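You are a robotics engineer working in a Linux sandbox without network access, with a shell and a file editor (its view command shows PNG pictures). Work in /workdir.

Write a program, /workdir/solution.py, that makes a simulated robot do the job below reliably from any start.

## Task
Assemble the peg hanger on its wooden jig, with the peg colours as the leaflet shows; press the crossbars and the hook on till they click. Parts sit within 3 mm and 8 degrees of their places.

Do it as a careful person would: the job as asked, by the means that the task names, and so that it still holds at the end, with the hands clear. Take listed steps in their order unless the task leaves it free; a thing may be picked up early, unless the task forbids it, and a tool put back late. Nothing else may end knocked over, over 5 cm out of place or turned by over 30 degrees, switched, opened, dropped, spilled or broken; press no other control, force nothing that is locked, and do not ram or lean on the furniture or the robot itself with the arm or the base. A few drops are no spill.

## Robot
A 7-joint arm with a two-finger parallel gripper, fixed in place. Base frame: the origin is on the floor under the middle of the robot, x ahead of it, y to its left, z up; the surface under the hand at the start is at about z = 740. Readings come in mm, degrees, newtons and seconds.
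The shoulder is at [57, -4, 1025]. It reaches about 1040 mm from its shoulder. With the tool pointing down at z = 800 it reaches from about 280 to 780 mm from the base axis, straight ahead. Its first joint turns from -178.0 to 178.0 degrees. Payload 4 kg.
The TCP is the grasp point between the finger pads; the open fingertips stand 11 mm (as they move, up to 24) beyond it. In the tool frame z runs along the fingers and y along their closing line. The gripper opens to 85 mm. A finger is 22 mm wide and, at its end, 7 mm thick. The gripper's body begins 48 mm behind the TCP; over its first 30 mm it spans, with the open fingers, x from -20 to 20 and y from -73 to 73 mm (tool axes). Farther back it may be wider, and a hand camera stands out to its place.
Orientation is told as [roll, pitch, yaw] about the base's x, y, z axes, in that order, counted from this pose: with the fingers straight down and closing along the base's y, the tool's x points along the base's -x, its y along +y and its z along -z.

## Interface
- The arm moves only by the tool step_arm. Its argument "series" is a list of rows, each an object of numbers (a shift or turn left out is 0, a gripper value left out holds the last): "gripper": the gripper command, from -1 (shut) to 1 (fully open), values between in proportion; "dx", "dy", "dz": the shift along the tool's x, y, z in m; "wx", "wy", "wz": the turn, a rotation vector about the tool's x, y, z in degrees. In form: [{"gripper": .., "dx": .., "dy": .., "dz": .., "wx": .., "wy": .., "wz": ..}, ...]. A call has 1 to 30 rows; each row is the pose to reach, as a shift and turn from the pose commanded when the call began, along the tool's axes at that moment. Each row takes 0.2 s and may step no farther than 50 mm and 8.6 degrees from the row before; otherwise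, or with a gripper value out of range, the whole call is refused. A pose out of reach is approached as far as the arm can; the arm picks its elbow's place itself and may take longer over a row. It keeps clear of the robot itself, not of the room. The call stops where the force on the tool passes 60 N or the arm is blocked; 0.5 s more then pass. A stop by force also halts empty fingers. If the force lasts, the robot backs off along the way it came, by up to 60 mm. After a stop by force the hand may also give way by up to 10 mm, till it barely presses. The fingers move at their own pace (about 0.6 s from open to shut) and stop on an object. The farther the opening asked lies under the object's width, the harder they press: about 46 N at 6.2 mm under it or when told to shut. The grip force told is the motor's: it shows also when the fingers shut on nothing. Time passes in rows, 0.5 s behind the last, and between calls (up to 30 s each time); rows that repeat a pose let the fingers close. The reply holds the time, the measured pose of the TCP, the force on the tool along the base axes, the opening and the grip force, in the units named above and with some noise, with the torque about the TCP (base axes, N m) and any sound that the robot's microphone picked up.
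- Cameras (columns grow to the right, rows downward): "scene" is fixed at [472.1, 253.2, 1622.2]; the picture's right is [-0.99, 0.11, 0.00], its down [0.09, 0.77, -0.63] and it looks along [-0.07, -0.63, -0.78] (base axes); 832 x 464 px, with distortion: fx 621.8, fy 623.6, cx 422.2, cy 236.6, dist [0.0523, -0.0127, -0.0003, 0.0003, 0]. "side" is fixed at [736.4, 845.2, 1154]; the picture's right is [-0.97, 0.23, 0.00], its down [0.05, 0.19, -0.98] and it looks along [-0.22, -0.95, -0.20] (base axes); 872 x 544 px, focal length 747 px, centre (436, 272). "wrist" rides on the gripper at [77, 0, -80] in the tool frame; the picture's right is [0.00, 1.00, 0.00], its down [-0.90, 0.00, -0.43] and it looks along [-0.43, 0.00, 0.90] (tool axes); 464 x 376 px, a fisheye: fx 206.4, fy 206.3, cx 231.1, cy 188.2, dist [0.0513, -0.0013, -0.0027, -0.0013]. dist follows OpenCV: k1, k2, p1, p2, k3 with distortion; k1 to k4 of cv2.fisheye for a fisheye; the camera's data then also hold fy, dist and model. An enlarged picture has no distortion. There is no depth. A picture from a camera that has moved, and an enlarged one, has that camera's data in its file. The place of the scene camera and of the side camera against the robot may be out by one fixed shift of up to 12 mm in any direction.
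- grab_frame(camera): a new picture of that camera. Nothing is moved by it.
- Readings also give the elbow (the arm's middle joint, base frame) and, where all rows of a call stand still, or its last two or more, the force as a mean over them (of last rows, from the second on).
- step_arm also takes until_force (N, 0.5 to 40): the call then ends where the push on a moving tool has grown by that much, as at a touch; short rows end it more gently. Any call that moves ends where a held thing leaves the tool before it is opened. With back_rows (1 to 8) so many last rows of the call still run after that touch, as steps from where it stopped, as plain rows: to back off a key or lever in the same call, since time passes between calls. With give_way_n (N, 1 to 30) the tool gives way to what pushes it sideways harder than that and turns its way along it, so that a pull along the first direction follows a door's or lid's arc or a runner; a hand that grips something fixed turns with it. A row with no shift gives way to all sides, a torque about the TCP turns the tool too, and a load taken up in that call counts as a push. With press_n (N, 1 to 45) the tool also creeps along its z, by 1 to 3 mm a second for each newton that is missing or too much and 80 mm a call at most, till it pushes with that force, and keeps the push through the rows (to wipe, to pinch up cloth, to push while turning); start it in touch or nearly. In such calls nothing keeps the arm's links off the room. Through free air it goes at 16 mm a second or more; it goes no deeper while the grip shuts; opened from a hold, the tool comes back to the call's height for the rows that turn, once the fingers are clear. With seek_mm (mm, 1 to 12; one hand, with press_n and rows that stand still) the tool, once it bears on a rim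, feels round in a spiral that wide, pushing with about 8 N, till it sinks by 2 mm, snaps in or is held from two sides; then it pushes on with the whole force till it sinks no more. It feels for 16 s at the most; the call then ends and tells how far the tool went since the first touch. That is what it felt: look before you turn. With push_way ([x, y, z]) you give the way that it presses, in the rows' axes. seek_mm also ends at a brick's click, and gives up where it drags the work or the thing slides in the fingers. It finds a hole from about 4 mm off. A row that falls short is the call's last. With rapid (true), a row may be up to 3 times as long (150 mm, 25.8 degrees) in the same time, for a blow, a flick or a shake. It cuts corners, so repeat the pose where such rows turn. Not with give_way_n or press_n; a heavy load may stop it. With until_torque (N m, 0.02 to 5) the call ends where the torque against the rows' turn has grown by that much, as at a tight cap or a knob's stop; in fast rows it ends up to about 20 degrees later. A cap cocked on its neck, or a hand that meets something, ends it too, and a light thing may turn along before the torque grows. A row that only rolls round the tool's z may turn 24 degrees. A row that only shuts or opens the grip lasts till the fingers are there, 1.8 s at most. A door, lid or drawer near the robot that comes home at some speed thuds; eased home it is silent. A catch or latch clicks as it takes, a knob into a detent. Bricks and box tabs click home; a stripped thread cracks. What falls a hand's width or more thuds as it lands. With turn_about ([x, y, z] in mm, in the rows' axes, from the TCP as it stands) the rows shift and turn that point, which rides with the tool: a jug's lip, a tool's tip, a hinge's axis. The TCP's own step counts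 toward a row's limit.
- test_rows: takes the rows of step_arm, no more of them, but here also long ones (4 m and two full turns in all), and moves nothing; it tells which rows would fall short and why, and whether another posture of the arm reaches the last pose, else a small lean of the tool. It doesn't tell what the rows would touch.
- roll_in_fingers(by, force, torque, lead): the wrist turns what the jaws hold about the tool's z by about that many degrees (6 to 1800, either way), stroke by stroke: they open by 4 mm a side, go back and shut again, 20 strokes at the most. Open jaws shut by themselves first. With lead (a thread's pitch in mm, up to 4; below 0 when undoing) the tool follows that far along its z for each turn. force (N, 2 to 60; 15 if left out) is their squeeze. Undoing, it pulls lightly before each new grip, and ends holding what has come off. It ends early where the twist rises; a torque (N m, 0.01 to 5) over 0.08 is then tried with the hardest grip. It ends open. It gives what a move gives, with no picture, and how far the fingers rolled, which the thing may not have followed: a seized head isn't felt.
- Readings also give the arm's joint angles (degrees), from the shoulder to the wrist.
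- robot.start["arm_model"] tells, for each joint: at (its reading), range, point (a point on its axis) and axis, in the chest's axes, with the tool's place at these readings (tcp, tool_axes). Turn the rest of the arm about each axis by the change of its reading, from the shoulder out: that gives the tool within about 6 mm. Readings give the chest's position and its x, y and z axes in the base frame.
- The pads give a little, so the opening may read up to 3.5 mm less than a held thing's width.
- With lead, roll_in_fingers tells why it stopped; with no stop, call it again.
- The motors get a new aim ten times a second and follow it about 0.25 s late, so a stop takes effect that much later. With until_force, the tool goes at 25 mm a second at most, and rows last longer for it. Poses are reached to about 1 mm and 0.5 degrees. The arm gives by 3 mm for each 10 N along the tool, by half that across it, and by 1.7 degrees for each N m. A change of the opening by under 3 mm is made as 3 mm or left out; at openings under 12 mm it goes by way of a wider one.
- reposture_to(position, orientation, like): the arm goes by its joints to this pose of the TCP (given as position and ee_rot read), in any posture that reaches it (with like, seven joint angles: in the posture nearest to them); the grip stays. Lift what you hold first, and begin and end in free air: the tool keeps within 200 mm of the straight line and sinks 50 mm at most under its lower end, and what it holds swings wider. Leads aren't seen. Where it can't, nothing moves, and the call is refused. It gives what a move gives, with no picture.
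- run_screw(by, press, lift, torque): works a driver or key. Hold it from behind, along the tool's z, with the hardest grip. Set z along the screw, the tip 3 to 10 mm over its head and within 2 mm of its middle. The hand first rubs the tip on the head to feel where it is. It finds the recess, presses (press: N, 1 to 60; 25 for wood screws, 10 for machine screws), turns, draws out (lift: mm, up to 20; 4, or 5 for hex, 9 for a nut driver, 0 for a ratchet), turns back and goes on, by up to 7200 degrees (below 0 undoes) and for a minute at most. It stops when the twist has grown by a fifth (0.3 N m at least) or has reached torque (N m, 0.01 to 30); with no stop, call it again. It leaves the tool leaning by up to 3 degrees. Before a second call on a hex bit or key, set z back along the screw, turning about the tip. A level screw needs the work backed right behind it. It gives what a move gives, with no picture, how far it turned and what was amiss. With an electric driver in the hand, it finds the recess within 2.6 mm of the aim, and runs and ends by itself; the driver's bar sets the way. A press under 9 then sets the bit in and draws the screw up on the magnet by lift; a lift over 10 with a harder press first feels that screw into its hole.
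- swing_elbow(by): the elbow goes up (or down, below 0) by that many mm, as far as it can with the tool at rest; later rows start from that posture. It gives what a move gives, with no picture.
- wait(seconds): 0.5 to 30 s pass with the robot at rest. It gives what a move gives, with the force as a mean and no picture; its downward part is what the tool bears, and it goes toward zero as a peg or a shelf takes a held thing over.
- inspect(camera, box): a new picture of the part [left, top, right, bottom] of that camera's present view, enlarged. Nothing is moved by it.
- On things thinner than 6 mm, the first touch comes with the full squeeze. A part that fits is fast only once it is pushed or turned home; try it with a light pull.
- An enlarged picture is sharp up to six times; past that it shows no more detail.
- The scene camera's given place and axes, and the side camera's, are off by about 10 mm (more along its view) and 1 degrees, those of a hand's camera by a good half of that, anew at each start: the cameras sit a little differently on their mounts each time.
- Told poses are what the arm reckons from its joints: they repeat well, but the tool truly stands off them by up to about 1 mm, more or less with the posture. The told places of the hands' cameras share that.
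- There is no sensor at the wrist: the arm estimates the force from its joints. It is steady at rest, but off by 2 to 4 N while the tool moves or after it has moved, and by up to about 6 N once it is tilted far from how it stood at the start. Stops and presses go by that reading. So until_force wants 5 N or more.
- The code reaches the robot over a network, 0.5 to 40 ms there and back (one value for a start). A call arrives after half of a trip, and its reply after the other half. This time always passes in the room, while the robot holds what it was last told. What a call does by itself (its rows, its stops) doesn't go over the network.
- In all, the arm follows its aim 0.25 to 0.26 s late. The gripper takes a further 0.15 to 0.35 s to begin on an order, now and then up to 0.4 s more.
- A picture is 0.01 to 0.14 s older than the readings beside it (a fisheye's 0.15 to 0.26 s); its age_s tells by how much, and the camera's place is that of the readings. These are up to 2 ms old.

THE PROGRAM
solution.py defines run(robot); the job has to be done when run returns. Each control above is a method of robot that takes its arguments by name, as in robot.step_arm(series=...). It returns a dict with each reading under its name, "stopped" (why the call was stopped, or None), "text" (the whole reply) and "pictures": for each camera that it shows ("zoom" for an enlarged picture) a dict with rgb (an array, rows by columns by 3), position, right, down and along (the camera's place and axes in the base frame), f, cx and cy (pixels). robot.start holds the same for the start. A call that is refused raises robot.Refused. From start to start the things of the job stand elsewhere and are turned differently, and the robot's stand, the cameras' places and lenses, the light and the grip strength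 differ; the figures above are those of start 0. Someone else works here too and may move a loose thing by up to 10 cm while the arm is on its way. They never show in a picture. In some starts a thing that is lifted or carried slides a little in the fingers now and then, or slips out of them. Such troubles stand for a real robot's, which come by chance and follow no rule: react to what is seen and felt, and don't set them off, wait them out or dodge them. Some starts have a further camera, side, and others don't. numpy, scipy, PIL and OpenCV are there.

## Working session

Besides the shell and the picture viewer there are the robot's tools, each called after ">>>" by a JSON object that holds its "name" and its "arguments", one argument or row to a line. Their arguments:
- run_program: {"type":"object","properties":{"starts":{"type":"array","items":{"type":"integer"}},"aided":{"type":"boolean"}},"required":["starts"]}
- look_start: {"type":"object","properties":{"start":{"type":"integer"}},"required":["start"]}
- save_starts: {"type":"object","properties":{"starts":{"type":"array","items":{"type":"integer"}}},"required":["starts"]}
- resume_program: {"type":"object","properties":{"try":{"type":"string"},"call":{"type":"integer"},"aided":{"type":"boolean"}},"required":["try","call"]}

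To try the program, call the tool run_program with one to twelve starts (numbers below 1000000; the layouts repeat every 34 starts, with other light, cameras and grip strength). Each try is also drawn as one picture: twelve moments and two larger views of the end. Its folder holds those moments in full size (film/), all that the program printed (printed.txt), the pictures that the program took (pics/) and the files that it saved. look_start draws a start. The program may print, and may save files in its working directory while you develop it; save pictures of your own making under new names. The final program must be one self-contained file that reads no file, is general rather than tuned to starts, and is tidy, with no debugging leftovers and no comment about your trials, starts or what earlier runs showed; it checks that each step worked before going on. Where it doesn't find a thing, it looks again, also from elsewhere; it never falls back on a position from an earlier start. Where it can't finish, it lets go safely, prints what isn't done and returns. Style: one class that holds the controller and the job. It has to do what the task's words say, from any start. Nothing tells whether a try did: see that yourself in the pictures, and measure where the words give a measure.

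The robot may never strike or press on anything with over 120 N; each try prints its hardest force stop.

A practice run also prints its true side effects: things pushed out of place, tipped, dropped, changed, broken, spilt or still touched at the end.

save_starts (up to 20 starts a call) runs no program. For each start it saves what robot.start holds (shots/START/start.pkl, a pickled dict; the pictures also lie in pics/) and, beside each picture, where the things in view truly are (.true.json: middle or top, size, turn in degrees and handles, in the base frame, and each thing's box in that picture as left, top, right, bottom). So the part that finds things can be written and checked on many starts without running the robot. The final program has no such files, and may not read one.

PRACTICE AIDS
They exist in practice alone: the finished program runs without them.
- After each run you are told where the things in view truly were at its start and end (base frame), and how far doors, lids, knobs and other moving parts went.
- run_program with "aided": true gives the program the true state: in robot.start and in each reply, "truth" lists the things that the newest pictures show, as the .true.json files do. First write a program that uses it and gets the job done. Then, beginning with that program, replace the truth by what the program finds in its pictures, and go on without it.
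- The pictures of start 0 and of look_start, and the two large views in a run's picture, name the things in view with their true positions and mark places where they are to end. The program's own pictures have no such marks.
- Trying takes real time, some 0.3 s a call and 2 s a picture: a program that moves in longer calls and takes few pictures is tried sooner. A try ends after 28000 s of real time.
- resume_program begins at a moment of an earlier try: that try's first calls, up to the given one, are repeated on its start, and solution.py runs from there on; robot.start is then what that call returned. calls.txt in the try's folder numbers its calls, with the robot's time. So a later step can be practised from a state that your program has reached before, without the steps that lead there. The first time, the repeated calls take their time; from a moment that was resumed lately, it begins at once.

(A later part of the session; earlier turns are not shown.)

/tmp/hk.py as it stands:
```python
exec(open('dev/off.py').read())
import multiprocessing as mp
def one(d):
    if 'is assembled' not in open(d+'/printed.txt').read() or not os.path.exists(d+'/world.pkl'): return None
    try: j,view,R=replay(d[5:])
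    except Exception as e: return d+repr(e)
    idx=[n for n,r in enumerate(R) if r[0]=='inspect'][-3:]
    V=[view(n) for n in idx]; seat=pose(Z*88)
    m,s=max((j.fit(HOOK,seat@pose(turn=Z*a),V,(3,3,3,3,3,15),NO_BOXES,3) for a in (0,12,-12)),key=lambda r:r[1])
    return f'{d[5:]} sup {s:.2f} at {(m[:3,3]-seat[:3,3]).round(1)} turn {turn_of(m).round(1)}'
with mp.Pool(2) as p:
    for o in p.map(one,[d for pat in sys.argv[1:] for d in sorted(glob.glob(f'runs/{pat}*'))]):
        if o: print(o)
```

```bash
cd /workdir && ls && wc -l src/*.py && cat dev/build.py && cat dev/m_drops.py && cat dev/m_full.py && cat dev/ev.sh && ls /tmp/hk.py
```

```text
dev
pics
runs
shots
solution.py
src
start0
v
  495 src/a_models.py
  189 src/b_move.py
  237 src/c_see.py
  239 src/d_survey.py
  156 src/e_plan.py
  501 src/f_handle.py
    4 src/z_end.py
 1821 total
import sys,glob
src=''.join(open(f).read() for f in sorted(glob.glob('src/*.py')))
mode=sys.argv[1] if len(sys.argv)>1 else 'dev'
if mode!='final':
    src+=open('dev/debug.py').read()
    src+=open(sys.argv[2]).read() if len(sys.argv)>2 else 'def MAIN(job): job.run()\n'
compile(src,'solution.py','exec'); open('solution.py','w').write(src); print(len(src.split('\n')),'lines')
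import ast,builtins,re
tree=ast.parse(src); names=set(dir(builtins))
for n in ast.walk(tree):
    if isinstance(n,ast.Name) and isinstance(n.ctx,ast.Store): names.add(n.id)
    elif isinstance(n,(ast.FunctionDef,ast.ClassDef)): names.add(n.name)
    elif isinstance(n,ast.arg): names.add(n.arg)
    elif isinstance(n,ast.alias): names.add((n.asname or n.name).split('.')[0])
    elif isinstance(n,ast.ExceptHandler): names.add(n.name)
print('unknown names',{n.id for n in ast.walk(tree) if isinstance(n,ast.Name)}-names)
attrs={n.attr for n in ast.walk(tree) if isinstance(n,ast.Attribute) and isinstance(n.value,ast.Name) and n.value.id=='self'}
have={n.attr for n in ast.walk(tree) if isinstance(n,ast.Attribute) and isinstance(n.ctx,ast.Store)}|names
print('unknown attrs',attrs-have)
def MAIN(job):
    """practice only: lets go of parts on purpose, to exercise the recovery"""
    global SETBACKS
    SETBACKS=NSET
    rng=np.random.default_rng(SEED+int(abs(job.robot.start['position'][0]*10))); st=SimpleNamespace(armed=False,n=0,lost=0); job.save_fits=False
    step0,insert0,survey0=job.drive,job.insert,job.survey
    def insert(step,seat):
        st.armed=step.tries==1+(step.kind is HOOK) and not step.kind.riders and rng.random()<P.get(step.kind.name.split()[-1],0) and st.n<MOST
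        return insert0(step,seat)
    def step(poses,opening=None,**o):
        if not (st.armed and job.held and len(poses)>4): return step0(poses,opening,**o)
        st.armed=False; st.n+=1; poses=poses[:24]; k=int(rng.integers(0,len(poses)-4)); rows=[]
        for i,m in enumerate(poses[:k+3]):
            l=inv(job.aim)@m; rows.append(dict(zip(("dx","dy","dz","wx","wy","wz"),map(float,[*l[:3,3]/1000,*turn_of(l)])),gripper=-0.2 if i>=k else -1.0))
        job.note(job.robot.step_arm(series=rows)); job.aim=job.tool
        print('TESTDROP',job.held.kind.name,(poses[k+1]@job.grip)[:3,3].round()); job.set_fingers(0); return 'test'
    def survey():
        survey0()
        for kind,n in PARTS.values():
            if job.missing(kind) and job.steps:
                print('LOST',kind.name); PARTS[kind.name]=kind,n-1
                [s for s in job.steps if s.kind is kind and not s.thing][-1].tries=TRIES
    job.drive,job.insert,job.survey=step,insert,survey
    job.run()
def MAIN(job):
    global SETBACKS
    SETBACKS=12
    job.run()
#!/bin/bash
# events of a run
grep -E "PRINT|SHOVE|JOIN|PUT_BACK|found|PICK|STRAIGHTEN" runs/$1*/log.txt | sed 's/ site / /; s/ side / s/; s/ tilt / t/; s/ cost / c/' | grep -vE "PICK (red|yellow|blue) peg \[[^]]* 6\]\[-?0 -?0 " | cut -c1-${2:-150}
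/tmp/hk.py
```

```bash
cd /workdir && cat src/f_handle.py
```

```text
    # ------------------------------------------------------------------------------ handling

    def measure(self, thing, spread, reach=5.0, view=None, guess=None):
        """The thing's pose as seen from where the hand is now."""
        guess = thing.pose if guess is None else guess
        view = view or self.look(apply(guess, thing.kind.points))
        screens = np.vstack([self.obstacles(thing), moved(self.tool, self.body(self.opening))])
        m, support = self.fit(thing.kind, guess, [view], spread, screens, reach)
        if support < 0.4:
            raise Trouble(f"the {thing.kind.name} is not where it should be")
        return m

    def check_hold(self):
        name = self.held.kind.name
        if self.opening < 1.8:
            self.held = None
            raise Trouble(f"the {name} is not in the fingers")
        if not -5.5 < self.opening - self.held_width < 3:
            raise Trouble(f"the {name} is askew in the fingers")

    def measure_grip(self, spread=IN_FINGERS, also=np.zeros((0, 3))):
        """Looks how the held thing sits in the fingers now; the view also takes in other points."""
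        self.check_hold()
        kind, expected = self.held.kind, self.tool @ self.grip
        shown = kind.solids[0] if kind is HOOK else kind
        view = self.look(np.vstack([apply(expected, shown.points), also]), 12)
        view.opening -= 2
        axes = frame(self.tool[:3, 3], self.tool[:3, 1], -Z)
        m, support = self.fit(kind, expected, [view], spread, NO_BOXES, 4, axes)
        if kind is HOOK:  # Too little of it shows to tell which way it may have slid.
            support = 1.4 * support * (distance(m, expected) < 2.5)
        elif support < 0.6:
            pads = apply(self.tool, Z * 20)
            slides = [pose(shift) @ spun(pads, axes[:3, 1] * turn) @ expected
                      for shift in (0 * Z, -8 * Z, 10 * axes[:3, 0], -10 * axes[:3, 0])
                      for turn in (0, -8, 8, -18, 18, -32, 32)]
            fits = [self.fit(kind, slid, [view], SLID, NO_BOXES, 6, axes) for slid in slides]
            best = max(fits, key=lambda result: result[1] - 0.015 * norm(
                apply(result[0] @ inv(expected), pads) - pads))
            if best[1] > support + 0.2:
                m, support = best
        if support < 0.35:
            raise Trouble(f"the {kind.name} cannot be made out in the fingers")
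        self.grip = inv(self.tool) @ m
        return view

    def pick(self, thing, plan):
        """Grips and lifts a thing; where the fingers come near its floor, they feel for it."""
        kind, site, tool = thing.kind, plan.site, gripping(thing.kind, thing.pose, plan)
        self.failed_grips.append((thing.pose, tool))
        self.travel(backed(tool, HOVER), plan.opening)
        thing.pose = self.measure(thing, thing.spread)
        tool = gripping(kind, thing.pose, plan)
        floors = np.vstack([self.obstacles(thing), TABLE])
        doubt = 1.2 if thing.spread is RESTING else 6
        touches = gap(moved(backed(tool, -doubt), finger_boxes(site.width + 1)), floors, 1) < 0
        self.settle(backed(tool, HOVER - 10), 1.2)
        met = self.feel((backed(tool, 10), 5), (backed(tool, -(doubt + 3) * touches), 2))
        short = (inv(self.tool) @ tool)[2, 3]
        if short > 2.5:
            raise Trouble(f"the fingers met something near the {kind.name}")
        if met or touches:
            lift = short + 0.5 + tip_reach(site.width) - tip_reach(plan.opening)
            self.settle(backed(tool, lift * met), 1.0)
        self.set_fingers(0)
        if not max(site.width - 5.5, 3) < self.opening < site.width + 3:
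            self.set_fingers(max(plan.opening, self.opening + RELEASE))
            raise Trouble(f"the fingers have missed the {kind.name}")
        self.held, self.held_width = thing, self.opening
        self.grip = held_by(self.tool, thing.pose, site)
        self.move(self.line(self.aim, raised(self.aim, 40), 10))
        self.check_hold()
        self.failed_grips.pop()

    def let_go(self):
        """Opens the fingers a little and backs away from the held thing."""
        self.held.pose, self.held = self.tool @ self.grip, None
        self.set_fingers(max(self.opening, self.held_width) + RELEASE)
        near, far = backed(self.tool, 12), backed(self.tool, HOVER)
        self.move(self.line(self.aim, near, 6) + self.line(near, far, 20))

    def touch_down(self, target):
        """Takes the held thing to a place and lowers it till it rests on the table."""
        overhang = -lowest(moved(target, self.held.kind.boxes))
        tool = target @ inv(self.grip)
        self.travel(raised(tool, 40 + overhang))
        self.check_hold()
        self.feel((raised(tool, 5), 4), (raised(tool, -4), 1.5))
        self.drive(self.line(self.aim, raised(self.tool, -0.3), 20) * 2)

    def set_down(self, target):
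        thing = self.held
        self.touch_down(target)
        self.let_go()
        thing.pose, thing.spread = rested(thing.kind, thing.pose, 0), RESTING

    def press(self, most):
        """Pushes down harder and harder till a click is heard or that force is reached."""
        for _ in range(14):
            if self.clicked or self.push - self.idle_push > most:
                break
            if self.drive([raised(self.aim, -1.5)] + [raised(self.aim, -3)] * 2):
                break
        self.drive(self.line(self.aim, raised(self.tool, -1.5), 8))

    def press_home(self, kind, seat):
        """Pushes a thing down into its seat with the fingertips, hard if it has to click."""
        tools = [backed(frame(apply(seat, Z * kind.shoulder), way, -Z), tip_reach(kind.straddle))
                 for way in (Y, -Y)]
        tool = min(tools, key=lambda m: abs(self.posture(m).roll))
        self.travel(backed(tool, HOVER), kind.straddle)
        self.settle(backed(tool, HOVER - 5), 1.2)
        self.feel((backed(tool, 15 + kind.drop), 5), (backed(tool, -3 if kind.clicks else 1), 2))
        self.press(48 if kind.clicks else 0)
        self.move(self.line(self.aim, backed(tool, HOVER), 20))

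    def gauge(self, seat):
        """Touches the crossbar with the held peg, over a post, to learn how low its tip hangs.

        Gives a view of the tip and of the crossbar's end.
        """
        side = np.sign(seat[1, 3])
        spot = raised(pose(Y * (side * POST - seat[1, 3])) @ seat, PEG_SHANK)
        self.travel(raised(spot, 16) @ inv(self.grip))
        self.measure_grip()
        self.settle(raised(spot, 9) @ inv(self.grip))
        if not self.feel((raised(spot, -12) @ inv(self.grip), 1.5)):
            raise Trouble("the peg does not touch the crossbar")
        peg = self.tool @ self.grip
        ray = peg[:3, 3] - (self.tool @ self.mount)[:3, 3]
        self.grip = inv(self.tool) @ pose(ray * (spot[2, 3] - peg[2, 3]) / ray[2]) @ peg
        self.move(self.line(self.aim, raised(spot, 5) @ inv(self.grip), 8))
        return self.measure_grip(GAUGED, [spot[:3, 3] + Y * side * (BAR_REACH - POST)])

    def aim_at(self, step, seat):
        """Measures the held thing and what it is to go on; gives how far that has shifted."""
        base, view = step.on.thing, None
        if step.kind.drop:
            view = self.gauge(seat)
        else:
            self.travel(raised(seat, step.kind.entry + 16) @ inv(self.grip))
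            self.measure_grip()
        return self.measure(base, IN_JIG, 3, view) @ inv(base.pose)

    def lies_level(self, bar, m):
        view = self.look(apply(m, bar.kind.points))
        screens = np.vstack([self.obstacles(bar), moved(self.tool, self.body(self.opening))])
        m, support = self.fit(bar.kind, m, [view], (0.4, 0.4, 1, 3, 0.1, 0.3), screens, 3)
        return support > 0.4 and slant(m[:3, 2]) < 1.6

    def seek(self):
        """Feels round on a rim for the opening; tells whether the held thing has sunk in."""
        rim = self.tool[2, 3]
        self.drive([self.aim] * 2, press_n=9, seek_mm=3)
        return self.tool[2, 3] < rim - 2

    def insert(self, step, seat):
        """Brings the held thing into its seat, aiming anew each time that it meets a rim.

        A push on the rim of an outer hole would tip the hanger over long before it is felt,
        so there the crossbar is looked at as soon as the peg's tip is in.
        """
        kind, base = step.kind, step.on.thing

        def tool(height):
            return raised(target, height) @ inv(self.grip)

        def enters():
            if abs(seat[1, 3]) > POST:
                return all(not self.feel((tool(kind.entry - depth), 1.2))
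                           and self.lies_level(base, shift @ base.pose) for depth in (1.4, 3.6))
            return not self.feel((tool(kind.entry - 4), 1.2)) or (kind.clicks and self.seek())

        for miss in ((0, 0), (0, 0), (1, 0), (-1, 0), (0, 1), (0, -1)):
            shift = self.aim_at(step, seat)
            target = pose((*miss, 0)) @ shift @ seat
            self.settle(tool(kind.entry + 4), 1.0)
            self.clicked = False
            if enters():
                target[:2, 3] = (self.tool @ self.grip)[:2, 3] if kind.clicks else target[:2, 3]
                height = min(kind.drop + 5, (self.tool @ self.grip)[2, 3] - target[2, 3])
                self.feel((tool(height), 3), (tool(kind.drop or -2.5), 1.5))
                if self.clicked or (self.tool @ self.grip)[2, 3] - target[2, 3] < kind.drop + 4.5:
                    return target
            self.move(self.line(self.aim, tool(kind.entry + 16), 3))
        raise Trouble(f"the {kind.name} does not go into its seat")

    def shove(self, thing, start, end, place):
        """Makes a stroke against a thing, comes back the same way and finds the thing again."""
        self.travel(backed(start, REACH_IN), None if self.held else 0)
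        self.settle(backed(start, REACH_IN - 10), 1.2)
        if not self.feel((start, 4)):
            self.feel((end, 3))
            self.move(self.line(self.aim, start, 8))
        self.move(self.line(self.aim, backed(start, REACH_IN), 10))
        self.forget(thing)
        self.search(thing.kind, self.close_ups(place))
        if self.missing(thing.kind):
            raise Trouble(f"the {thing.kind.name} is out of sight")
        return self.things[-1]

    def take_rake(self):
        """Takes a standing peg by its head, to reach with it where the fingers cannot."""
        options = [(grip, thing) for thing in self.things
                   if thing.kind.drop and not thing.seated and slant(thing.pose[:3, 2]) < 3
                   for grip in self.grips(thing, thing.pose, SQUARE)
                   if grip.tilt == 0 and grip.site.depth == 6.5]
        if options:
            grip, thing = min(options, key=lambda option: option[0].cost)
            self.pick(thing, grip)

    def can_grip(self, thing):
        return any(self.grips(thing, thing.pose, twists) for twists in (SQUARE, TWISTED))

    def shove_free(self, thing):
        """Shoves a thing till it can be gripped; gives it as it is found then."""
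        for _ in range(8):
            if self.can_grip(thing):
                break
            if self.held:
                self.measure_grip()
            stroke = self.best_stroke(thing)
            if stroke:
                thing = self.shove(thing, *stroke)
            elif self.held:
                break
            else:
                self.take_rake()
        if self.held:
            self.put_away()
        return thing

    def put_away(self):
        """Lays the held thing down in a free place, without relying on how it is held."""
        thing, obstacles = self.held, self.obstacles()

        def cost(option):
            tool = option[0] @ inv(self.grip)
            return (min(self.strain(tool, self.opening + RELEASE, obstacles, NO_BOXES), 200)
                    + 4 * slant(tool[:3, 2], -Z) + 1000 * (not self.reaches(tool)) + option[1])

        options = [option for rest in thing.kind.rests for option in self.stopovers(thing, rest)]
        if not options:
            raise Trouble(f"there is no room for the {thing.kind.name}")
        self.held_width = self.opening
        self.set_down(min(options, key=cost)[0])

    # ------------------------------------------------------------------------------ the job

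    @staticmethod
    def steps_for(colours):
        """The leaflet's steps: the kind of part, its seat and the step that it builds on."""
        jig = SimpleNamespace(thing=new_thing(JIG, np.eye(4), RESTING))
        spine = new_step(SPINE, pose(Z * CRADLE_FLOOR), jig)
        level = CRADLE_FLOOR + SPINE_HEIGHT
        bars = {x: new_step(CROSSBAR, pose((x, 0, level), Z * 90), spine) for x in BAR_PLACES}
        pegs = [new_step(kind, pose((x, y, level + BAR_HEIGHT - PEG_SHANK)), bars[x])
                for (x, y), kind in sorted(colours.items(), key=lambda item: (
                    list(PEGS).index(item[1].colour), item[0][1]))]
        return [spine, *bars.values(), *pegs, new_step(HOOK, pose(Z * (level + BAR_HEIGHT)), spine)]

    @staticmethod
    def seats(step):
        return [(raised(step.seat, step.kind.drop) @ turn, 0) for turn in step.kind.likes]

    def move_aside(self, thing, seats=None):
        """Puts a thing in a free place, if possible one from which it can go on to its seat."""
        thing = self.shove_free(thing)
        grips = self.grips(thing, thing.pose, SQUARE)
        if not grips or grips[0].cost > 30:
            grips = cheapest_first(grips + self.grips(thing, thing.pose, TWISTED))
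        rests, roll = thing.kind.rests, 90 * round(np.arctan2(*thing.pose[2, 1:3]) / (np.pi / 2))
        if roll and not thing.kind.small:  # Let go on an edge, it tips onto the next face.
            rests, seats = [pose(Z * 8, X * (roll - 52 * np.sign(roll)))], None
        for goals in (seats, None):
            plan = self.detour(thing, grips, goals, rests)
            if plan:
                self.pick(thing, plan)
                return self.set_down(plan.target)
        self.failed_grips += [(thing.pose, gripping(thing.kind, thing.pose, g)) for g in grips[:1]]
        raise Trouble(f"there is no way to take the {thing.kind.name}")

    def turn_over(self, bar):
        """Lays a crossbar on the table, takes it by one end and turns it over like a page.

        The hand swings it past upright; the rest of the way it stands on its foot and pivots in
        the fingers.
        """
        def lowered(turn, degrees):
            return (turn.target @ spun(X * BAR_REACH, Y * degrees)
                    @ spun(turn.site.at, Y * -1.8 * degrees) @ inv(turn.hold))

        flat, obstacles, ways = self.stopovers(bar, np.eye(4)), self.obstacles(bar), []
        leaning = [(m @ PAST_UPRIGHT, handicap) for m, handicap in flat]
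        for plan in self.plans(bar, self.grips(bar, bar.pose, SQUARE), flat):
            ends = [grip for grip in self.grips(bar, plan.target, SQUARE)
                    if grip.site.at[0] < -POST]
            for turn in self.plans(bar, ends, leaning):
                strain = self.strain(lowered(turn, 60), turn.opening, obstacles, NO_BOXES)
                ways += [(plan.cost + turn.cost + strain, plan, turn)] * bool(strain < np.inf)
        if not ways:
            raise Trouble("there is no room to turn the crossbar over")
        _, plan, turn = min(ways, key=lambda way: way[0])
        self.pick(bar, plan)
        self.set_down(plan.target)
        self.pick(bar, turn)
        self.touch_down(turn.target)
        self.feel(*[(lowered(turn, degrees), 4) for degrees in range(5, 61, 5)])
        self.let_go()

    def fetch(self, step):
        """Picks up a part, by way of the table if it lies the wrong way; gives its seat."""
        kind, seats = step.kind, self.seats(step)
        for _ in range(4):
            loose = [thing for thing in self.things if thing.kind is kind and not thing.seated]
            if not loose:
                raise Trouble(f"no {kind.name} is to be found")
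            ways = [(plan, thing) for thing in loose
                    for plan in self.direct(thing, thing.pose, seats)]
            if ways:
                plan, thing = min(ways, key=lambda way: way[0].cost + 2 * room_to_hanger(way[1]))
                self.pick(thing, plan)
                return raised(plan.target, -kind.drop)
            self.move_aside(loose[0], seats)
        raise Trouble(f"the {kind.name} cannot be turned the right way")

    def height_over(self, thing, place):
        return self.measure(thing, SEATED, guess=place)[2, 3] - place[2, 3]

    def do(self, step):
        """Carries out a step and makes sure, by its click or by a look, that its part is home."""
        kind, seat = step.kind, self.fetch(step)
        thing, place, seen_home = self.held, self.insert(step, seat), False
        try:
            if not kind.drop:
                self.press(kind.push * (norm(self.grip[:2, 3]) < 30))
            if kind is HOOK and not self.clicked:
                raise Trouble("the hook does not click")
            self.let_go()
            if not self.clicked:
                seen_home = self.height_over(thing, place) < 3 and not kind.clicks
                if not seen_home and (kind.clicks or kind.drop):
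                    self.press_home(kind, place)
                    seen_home = not kind.clicks and self.height_over(thing, place) < 4.5
        finally:
            if self.clicked or seen_home:
                thing.pose, thing.seated, step.thing = seat, True, thing
        if not step.thing and kind is CROSSBAR and self.height_over(thing, place) < 2:
            self.turn_over(thing)
            raise Trouble("the crossbar does not click with this face up")
        if not step.thing:
            raise Trouble(f"the {kind.name} is not home")

    def check_pin(self, step):
        """Looks from the side for the spine's pin; a spine on its back is taken out again."""
        foot, tip = apply(step.seat, [Z * SPINE_HEIGHT, Z * 26])
        view = self.look_from(tip + (0, -115, 140), 90, -10, [foot, tip])
        self.screen([view], NO_BOXES)
        shows = self.evidence([view], SPINE.colour, space(foot - 4 * X, tip + 4 * X, (1, 1, 16)))
        if shows[1].max() < shows[0].max() - 0.5:
            spine, step.thing = step.thing, None
            spine.seated, spine.pose = False, step.seat @ spun(Z * SPINE_HEIGHT / 2, X * 180)
            self.move_aside(spine)
            raise Trouble("the spine was on its back")

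    def join(self, spine):
        """Lets the seated parts count as one thing, the hanger."""
        riders = [thing for thing in self.things if thing.seated and thing is not spine]
        self.hanger = new_thing(hanger_shape(spine, riders), spine.pose, RESTING)
        self.things = [thing for thing in self.things if not thing.seated] + [self.hanger]

    def put_back(self, step):
        """Finds the hanger and sets it into the jig, the way round that its pegs' colours ask."""
        def colours_fit(m):
            return sum(self.evidence(views, peg.kind.colour, SimpleNamespace(
                origin=m @ inv(step.seat) @ raised(peg.pose, 60), step=(1, 1, 4), size=(1, 1, 14)
            )).max() for peg in kind.riders if peg.kind.drop)

        kind, views = self.hanger.kind, self.overview()
        self.forget(self.hanger)
        self.search(kind, views)
        if self.missing(kind):
            self.things.append(self.hanger)
            raise Trouble("the hanger is not to be seen")
        self.hanger = self.things[-1]
        self.hanger.pose = max((self.hanger.pose @ turn for turn in SPINE.likes), key=colours_fit)
        self.do(new_step(kind, step.seat, step.on))
        self.forget(self.hanger)
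        self.things, self.hanger = self.things + [step.thing, *kind.riders], None

    def review(self):
        """Looks at the hanger from several sides, sets it right and notes which pegs are home."""
        def in_place(thing, least_support, most_error):
            m, support = self.fit(thing.kind, thing.pose, views, LOOSE, self.obstacles(thing), 3)
            errors = (apply(m, thing.kind.on) - apply(thing.pose, thing.kind.on)) * (1, 1, 0.6)
            return support > least_support and norm(errors, axis=1).mean() < most_error

        spine, joined = self.steps[0].thing, self.steps[1].thing
        if not spine:
            return
        for _ in range(3):
            if self.hanger:
                self.put_back(self.steps[0])
            views = [self.look_from(*stance, corners(HANGER)[0]) for stance in (
                ((-70, 30, 345), 0, 15), ((0, 20, 345), 90, 20), ((70, 30, 345), 180, 15))]
            if not joined or in_place(spine, 0.3, 2.5):
                break
            self.join(spine)
        else:
            raise Trouble("the hanger is out of the jig")
        for step in self.steps:
            if step.thing and (step.kind.drop or not joined) and not in_place(step.thing, 0.2, 5):
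                print(f"a {step.kind.name} is out of its seat")
                step.thing.seated, step.thing = False, None
            elif step.kind.drop and step.on.thing and not step.thing:
                peg = new_thing(step.kind, step.seat, RESTING)
                if in_place(peg, 0.5, 3):
                    peg.seated, step.thing = True, peg
                    self.things.append(peg)

    def free_hand(self):
        """Gets the hand out of touch, and empty."""
        self.move(self.line(self.aim, self.drawn_in(raised(self.tool, 60)), 10))
        if self.held and self.opening > 1.8:
            self.put_away()
        self.held = None

    def clear_jig(self, step):
        """Moves a step's parts away from the jig; the hanger is lifted off one that it covers."""
        spine, first_bar = self.steps[:2]
        for thing in list(self.things):
            if thing.kind is step.kind and not thing.seated and room_to_hanger(thing) < 25:
                deep = step.tries % 2 == (self.floor_under(middle_of(thing)) > 7)
                if first_bar.thing and deep and not (self.hanger or self.can_grip(thing)):
                    self.join(spine.thing)
                    self.move_aside(self.hanger, [(spine.seat, 0)])
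                self.move_aside(thing, self.seats(step))
        if self.hanger:
            self.review()
            self.survey()

    def work(self):
        """Does what is still to do; a peg that gives trouble is left till last."""
        spine, hook = self.steps[0], self.steps[-1]
        if not spine.thing and hook.tries < 3:
            hook.tries += 1
            self.clear_jig(hook)
        for step in sorted(self.steps, key=lambda s: s.kind.drop > 0 and s.tries > TRIES - 4):
            if step.thing or (step.kind.drop and step.tries >= TRIES):
                continue
            if step.tries >= TRIES:
                return
            step.tries += 1
            if step.kind.small:
                self.clear_jig(step)
            self.do(step)
            if step is spine and step.tries > 1:
                self.check_pin(step)

    def assemble(self):
        """Does the job, taking stock anew after each setback; tells whether all is in place."""
        for setbacks in range(SETBACKS):
            try:
                if setbacks:
                    self.free_hand()
                if self.steps:
                    self.review()
                    self.survey()
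                else:
                    self.find_jig()
                    self.survey()
                    self.steps = self.steps_for(self.read_leaflet())
                self.work()
                self.review()
            except (Trouble, self.robot.Refused) as trouble:
                print(trouble)
                if self.steps or setbacks < 2:
                    continue
                return False
            left = [step for step in self.steps if not step.thing]
            given_up = [step.tries >= TRIES for step in left]
            if all(given_up) or (given_up[0] and not left[0].kind.drop):
                return not left
        return False

    def run(self):
        """Does the job; if that fails, it says what is left and lets go safely."""
        try:
            if self.assemble():
                print("The hanger is assembled.")
                return
        except Exception as error:
            print("an unforeseen error:", repr(error))
        left = [step.kind.name for step in self.steps if not step.thing]
        print("Not done:", ", ".join(left) or "the hanger as a whole")
        try:
            self.free_hand()
        except (Trouble, self.robot.Refused) as trouble:
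            print(trouble)
            self.set_fingers(self.opening + RELEASE)
```

```bash
cd /workdir && cat src/b_move.py
```

```text
class Assembler:
    """The controller of the arm, and the job that it does.

    Poses are kept in the jig's frame: its origin is on the table under the middle of the jig,
    x runs to the left along the spine and y toward the robot.
    """

    def __init__(self, robot):
        self.robot, self.mount, self.balance = robot, MOUNT, np.ones(3, np.float32)
        self.origin = pose(Z * TABLE_HEIGHT)
        joints = robot.start["arm_model"]["point"]
        self.shoulder = np.add(robot.start["chest position"], (*joints[0][:2], joints[1][2]))
        self.fixtures, self.things, self.steps, self.failed_grips = {}, [], [], []
        self.table = self.leaflet = self.rack = self.hanger = self.held = self.grip = None
        self.clicked, self.held_width, self.idle_push = False, 0.0, 0.0
        self.random = np.random.default_rng(0)
        self.note(robot.start)
        self.aim = self.tool

    # ------------------------------------------------------------------------------ moving

    def note(self, reply):
        """Takes over the readings of a reply."""
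        tool = pose(reply["position"])
        tool[:3, :3] = Rotation.from_euler("xyz", reply["ee_rot"], degrees=True).as_matrix()
        self.tool = inv(self.origin) @ tool @ TOOL_DOWN
        self.joints, self.opening = reply["joint angles"], reply["opening"]
        self.push = reply["wrist_force"][2]
        for sound in re.findall("snap|click|pop", str(reply.get("heard"))):
            self.clicked = sound != "pop"
        return reply["stopped"]

    def drive(self, poses, opening=None, **options):
        """Leads the tool through the poses; tells why it was stopped, if it was.

        Rows count from the pose last commanded, which is kept track of as the aim.
        """
        for first in range(0, len(poses), 24):
            rows = []
            for m in poses[first:first + 24]:
                local = inv(self.aim) @ m
                values = [*local[:3, 3] / 1000, *turn_of(local)]
                rows.append(dict(zip(("dx", "dy", "dz", "wx", "wy", "wz"), map(float, values))))
                if opening is not None:
                    rows[-1]["gripper"] = float(np.clip(opening / 42.5 - 1, -1, 1))
            stopped, self.aim = self.note(self.robot.step_arm(series=rows, **options)), m
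            if stopped or distance(self.tool, m) > 45:
                self.aim = self.tool
                return stopped or "out of reach"
        return None

    def move(self, poses, opening=None):
        """Moves through free air and learns from where the arm comes to rest.

        A large error is a lasting offset of the aim, a small one mostly the joints' friction.
        """
        stopped = self.drive(poses + poses[-1:] * 2, opening)
        if stopped:
            raise Trouble(f"the arm was stopped on its way ({stopped})")
        error = np.append(self.tool[:3, 3] - self.aim[:3, 3], turn_of(self.tool @ inv(self.aim)))
        gains = np.clip(abs(error) / (1.6, 1.6, 1.6, 1, 1, 1), 0.35, 1)
        self.aim, self.idle_push = nudged(self.aim, gains * error, self.aim[:3, 3]), self.push

    def posture(self, tool):
        """The arm at a tool pose, elbow up: its bearing and span, and the wrist's three joints."""
        tool = self.origin @ tool
        line = tool[:3, 3] - tool[:3, 2] * HAND_LENGTH - self.shoulder
        span = norm(line)
        along = (UPPER_ARM ** 2 - FOREARM ** 2 + span ** 2) / (2 * span)
        up = unit(Z * span ** 2 - line * line[2]) * np.sqrt(max(UPPER_ARM ** 2 - along ** 2, 0))
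        forearm = unit(line * (1 - along / span) - up)
        wrist_axis, elbow_axis = unit(np.cross(forearm, tool[:3, 2])), unit(np.cross(Z, line))
        x, y = forearm @ tool[:3, :2]
        return SimpleNamespace(bearing=np.degrees(np.arctan2(line[1], line[0])), span=span,
                               twist=slant(wrist_axis, elbow_axis),
                               bend=slant(forearm, tool[:3, 2]), roll=np.degrees(np.arctan2(y, x)))

    def reaches(self, tool):
        arm = self.posture(tool)
        return arm.span < 727 and arm.twist < 100 and 27 < arm.bend < 112 and abs(arm.roll) < 165

    def drawn_in(self, tool):
        """The tool pose, shifted toward the robot as far as the arm needs."""
        inward = unit((apply(inv(self.origin), self.shoulder) - tool[:3, 3]) * (1, 1, 0))
        while self.posture(tool).span > 720 and norm((self.origin @ tool)[:2, 3]) > 350:
            tool = pose(inward * 10) @ tool
        return tool

    def line(self, start, end, stride=42.0):
        """Poses from start to end, turning the way round that the last joint allows."""
        leans = [unit(np.cross(-Z, m[:3, 2])) * slant(m[:3, 2], -Z) for m in (start, end)]
        yaws = [angle(Y, (pose(turn=-lean) @ m)[:3, 1], Z) for lean, m in zip(leans, (start, end))]
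        arms = [self.posture(m) for m in (start, end)]
        turn = yaws[1] - yaws[0]
        allowed = arms[1].roll + arms[1].bearing - arms[0].roll - arms[0].bearing
        if norm(turn_of(inv(start) @ end)) < 10:
            allowed = 0
        turn += 360 * round((allowed - turn) / 360)
        count = max(distance(start, end) / stride,
                    (abs(turn) + norm(leans[1] - leans[0])) / min(7.0, stride / 3))
        return [pose(start[:3, 3] * (1 - t) + end[:3, 3] * t, leans[0] * (1 - t) + leans[1] * t)
                @ pose(turn=Z * (yaws[0] + turn * t)) @ TOOL_DOWN
                for t in np.linspace(0, 1, int(count) + 2)[1:]]

    def obstacles(self, *but):
        things = [moved(thing.pose, thing.kind.boxes) for thing in self.things
                  if not any(thing is other for other in (self.held, *but))]
        return np.vstack([NO_BOXES, *self.fixtures.values(), *things])

    def body(self, opening):
        """The hand with what it holds, as boxes in the tool's frame."""
        held = moved(self.grip, self.held.kind.boxes) if self.held else NO_BOXES
        return np.vstack([HAND_BOXES, finger_boxes(opening), held])

    def travel(self, target, opening=None):
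        """Takes the hand up, over everything and down to a pose in free air."""
        body, obstacles = self.body(max(self.opening, opening or 0)), self.obstacles()
        headroom = 15 + max([95] + [apply(thing.pose, thing.kind.points)[:, 2].max()
                                    for thing in self.things if thing is not self.held])

        def aloft(tool, shift=(0, 0, 0)):
            rise = max(0, headroom - lowest(moved(tool, body)))
            return self.drawn_in(pose(shift) @ raised(tool, rise))

        def path(stops, stride):
            return [m for a, b in zip([self.aim] + stops, stops) if not np.allclose(a, b)
                    for m in self.line(a, b, stride)]

        def room(poses):
            return min([12] + [gap(moved(m, body), obstacles) for m in poses])

        def merit(stops):
            poses = path(stops, 18)
            return min(enough, room(poses)) - 4 * any(self.posture(m).bend < 25 for m in poses)

        if distance(self.aim, target) < 3 and norm(turn_of(inv(self.aim) @ target)) < 3:
            return self.move([target], opening)
        if gap(moved(target, self.body(opening or self.opening)), obstacles) < -2:
            raise Trouble("no room for the hand")
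        if self.awkward() and distance(self.aim, HOME) > 10:
            self.move(path([aloft(self.aim), pose(HOME[:3, 3] - self.aim[:3, 3]) @ self.aim], 42))
            self.straighten(HOME)
        up, over = aloft(self.aim), aloft(target)
        routes = [[up, over, target]] + [
            [up, aloft(upright(up), shift), aloft(upright(over), shift), over, target]
            for shift in ((0, 0, 0), (0, 0, 40), (0, 70, 20), (0, 150, 50), (80, 150, 50))]
        enough = room([self.aim, target]) - 1
        route = max(routes, key=merit)
        if room(path(route, 18)) < min(enough, 1):
            raise Trouble("no free way for the hand")
        self.move(path(route, 42) + [target], opening)
        if distance(self.tool, target) > 2:
            self.settle(target)

    def settle(self, target, tolerance=2.0):
        """Moves straight to a pose nearby, and again if the error is beyond the tolerance."""
        for _ in range(3):
            self.move(self.line(self.aim, target, 20))
            if distance(self.tool, target) + norm(turn_of(inv(self.tool) @ target)) < tolerance:
                return
        if distance(self.tool, target) > max(2.5, tolerance):
            raise Trouble("the arm does not reach its aim")

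    def feel(self, *legs):
        """Moves slowly along legs, each a pose and a stride; tells whether something was met."""
        poses = [self.aim]
        for target, stride in legs:
            poses += self.line(poses[-1], target, stride)
        stopped = self.drive(poses[1:] + [target] * 2, until_force=8)
        return bool(stopped) or distance(self.tool, target) > 2.2

    def set_fingers(self, opening):
        self.drive([self.aim] * 3, opening)

    def awkward(self):
        """Whether the elbow has swung far aside or the wrist has flipped over."""
        return (abs(self.joints[2]) > 60 or min(self.joints[1], self.joints[5]) < 0
                or abs(self.joints[6] - self.posture(self.tool).roll) > 70)

    def straighten(self, target):
        """Goes to a pose in free air by the joints, into the plain posture."""
        arm, goal = self.posture(target), self.origin @ target @ TOOL_DOWN
        self.note(self.robot.reposture_to(
            position=goal[:3, 3].tolist(),
            orientation=Rotation.from_matrix(goal[:3, :3]).as_euler("xyz", degrees=True).tolist(),
            like=[float(v) for v in (arm.bearing, 25, 0, 70, 0, arm.bend, arm.roll)]))
        self.aim = self.tool
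```

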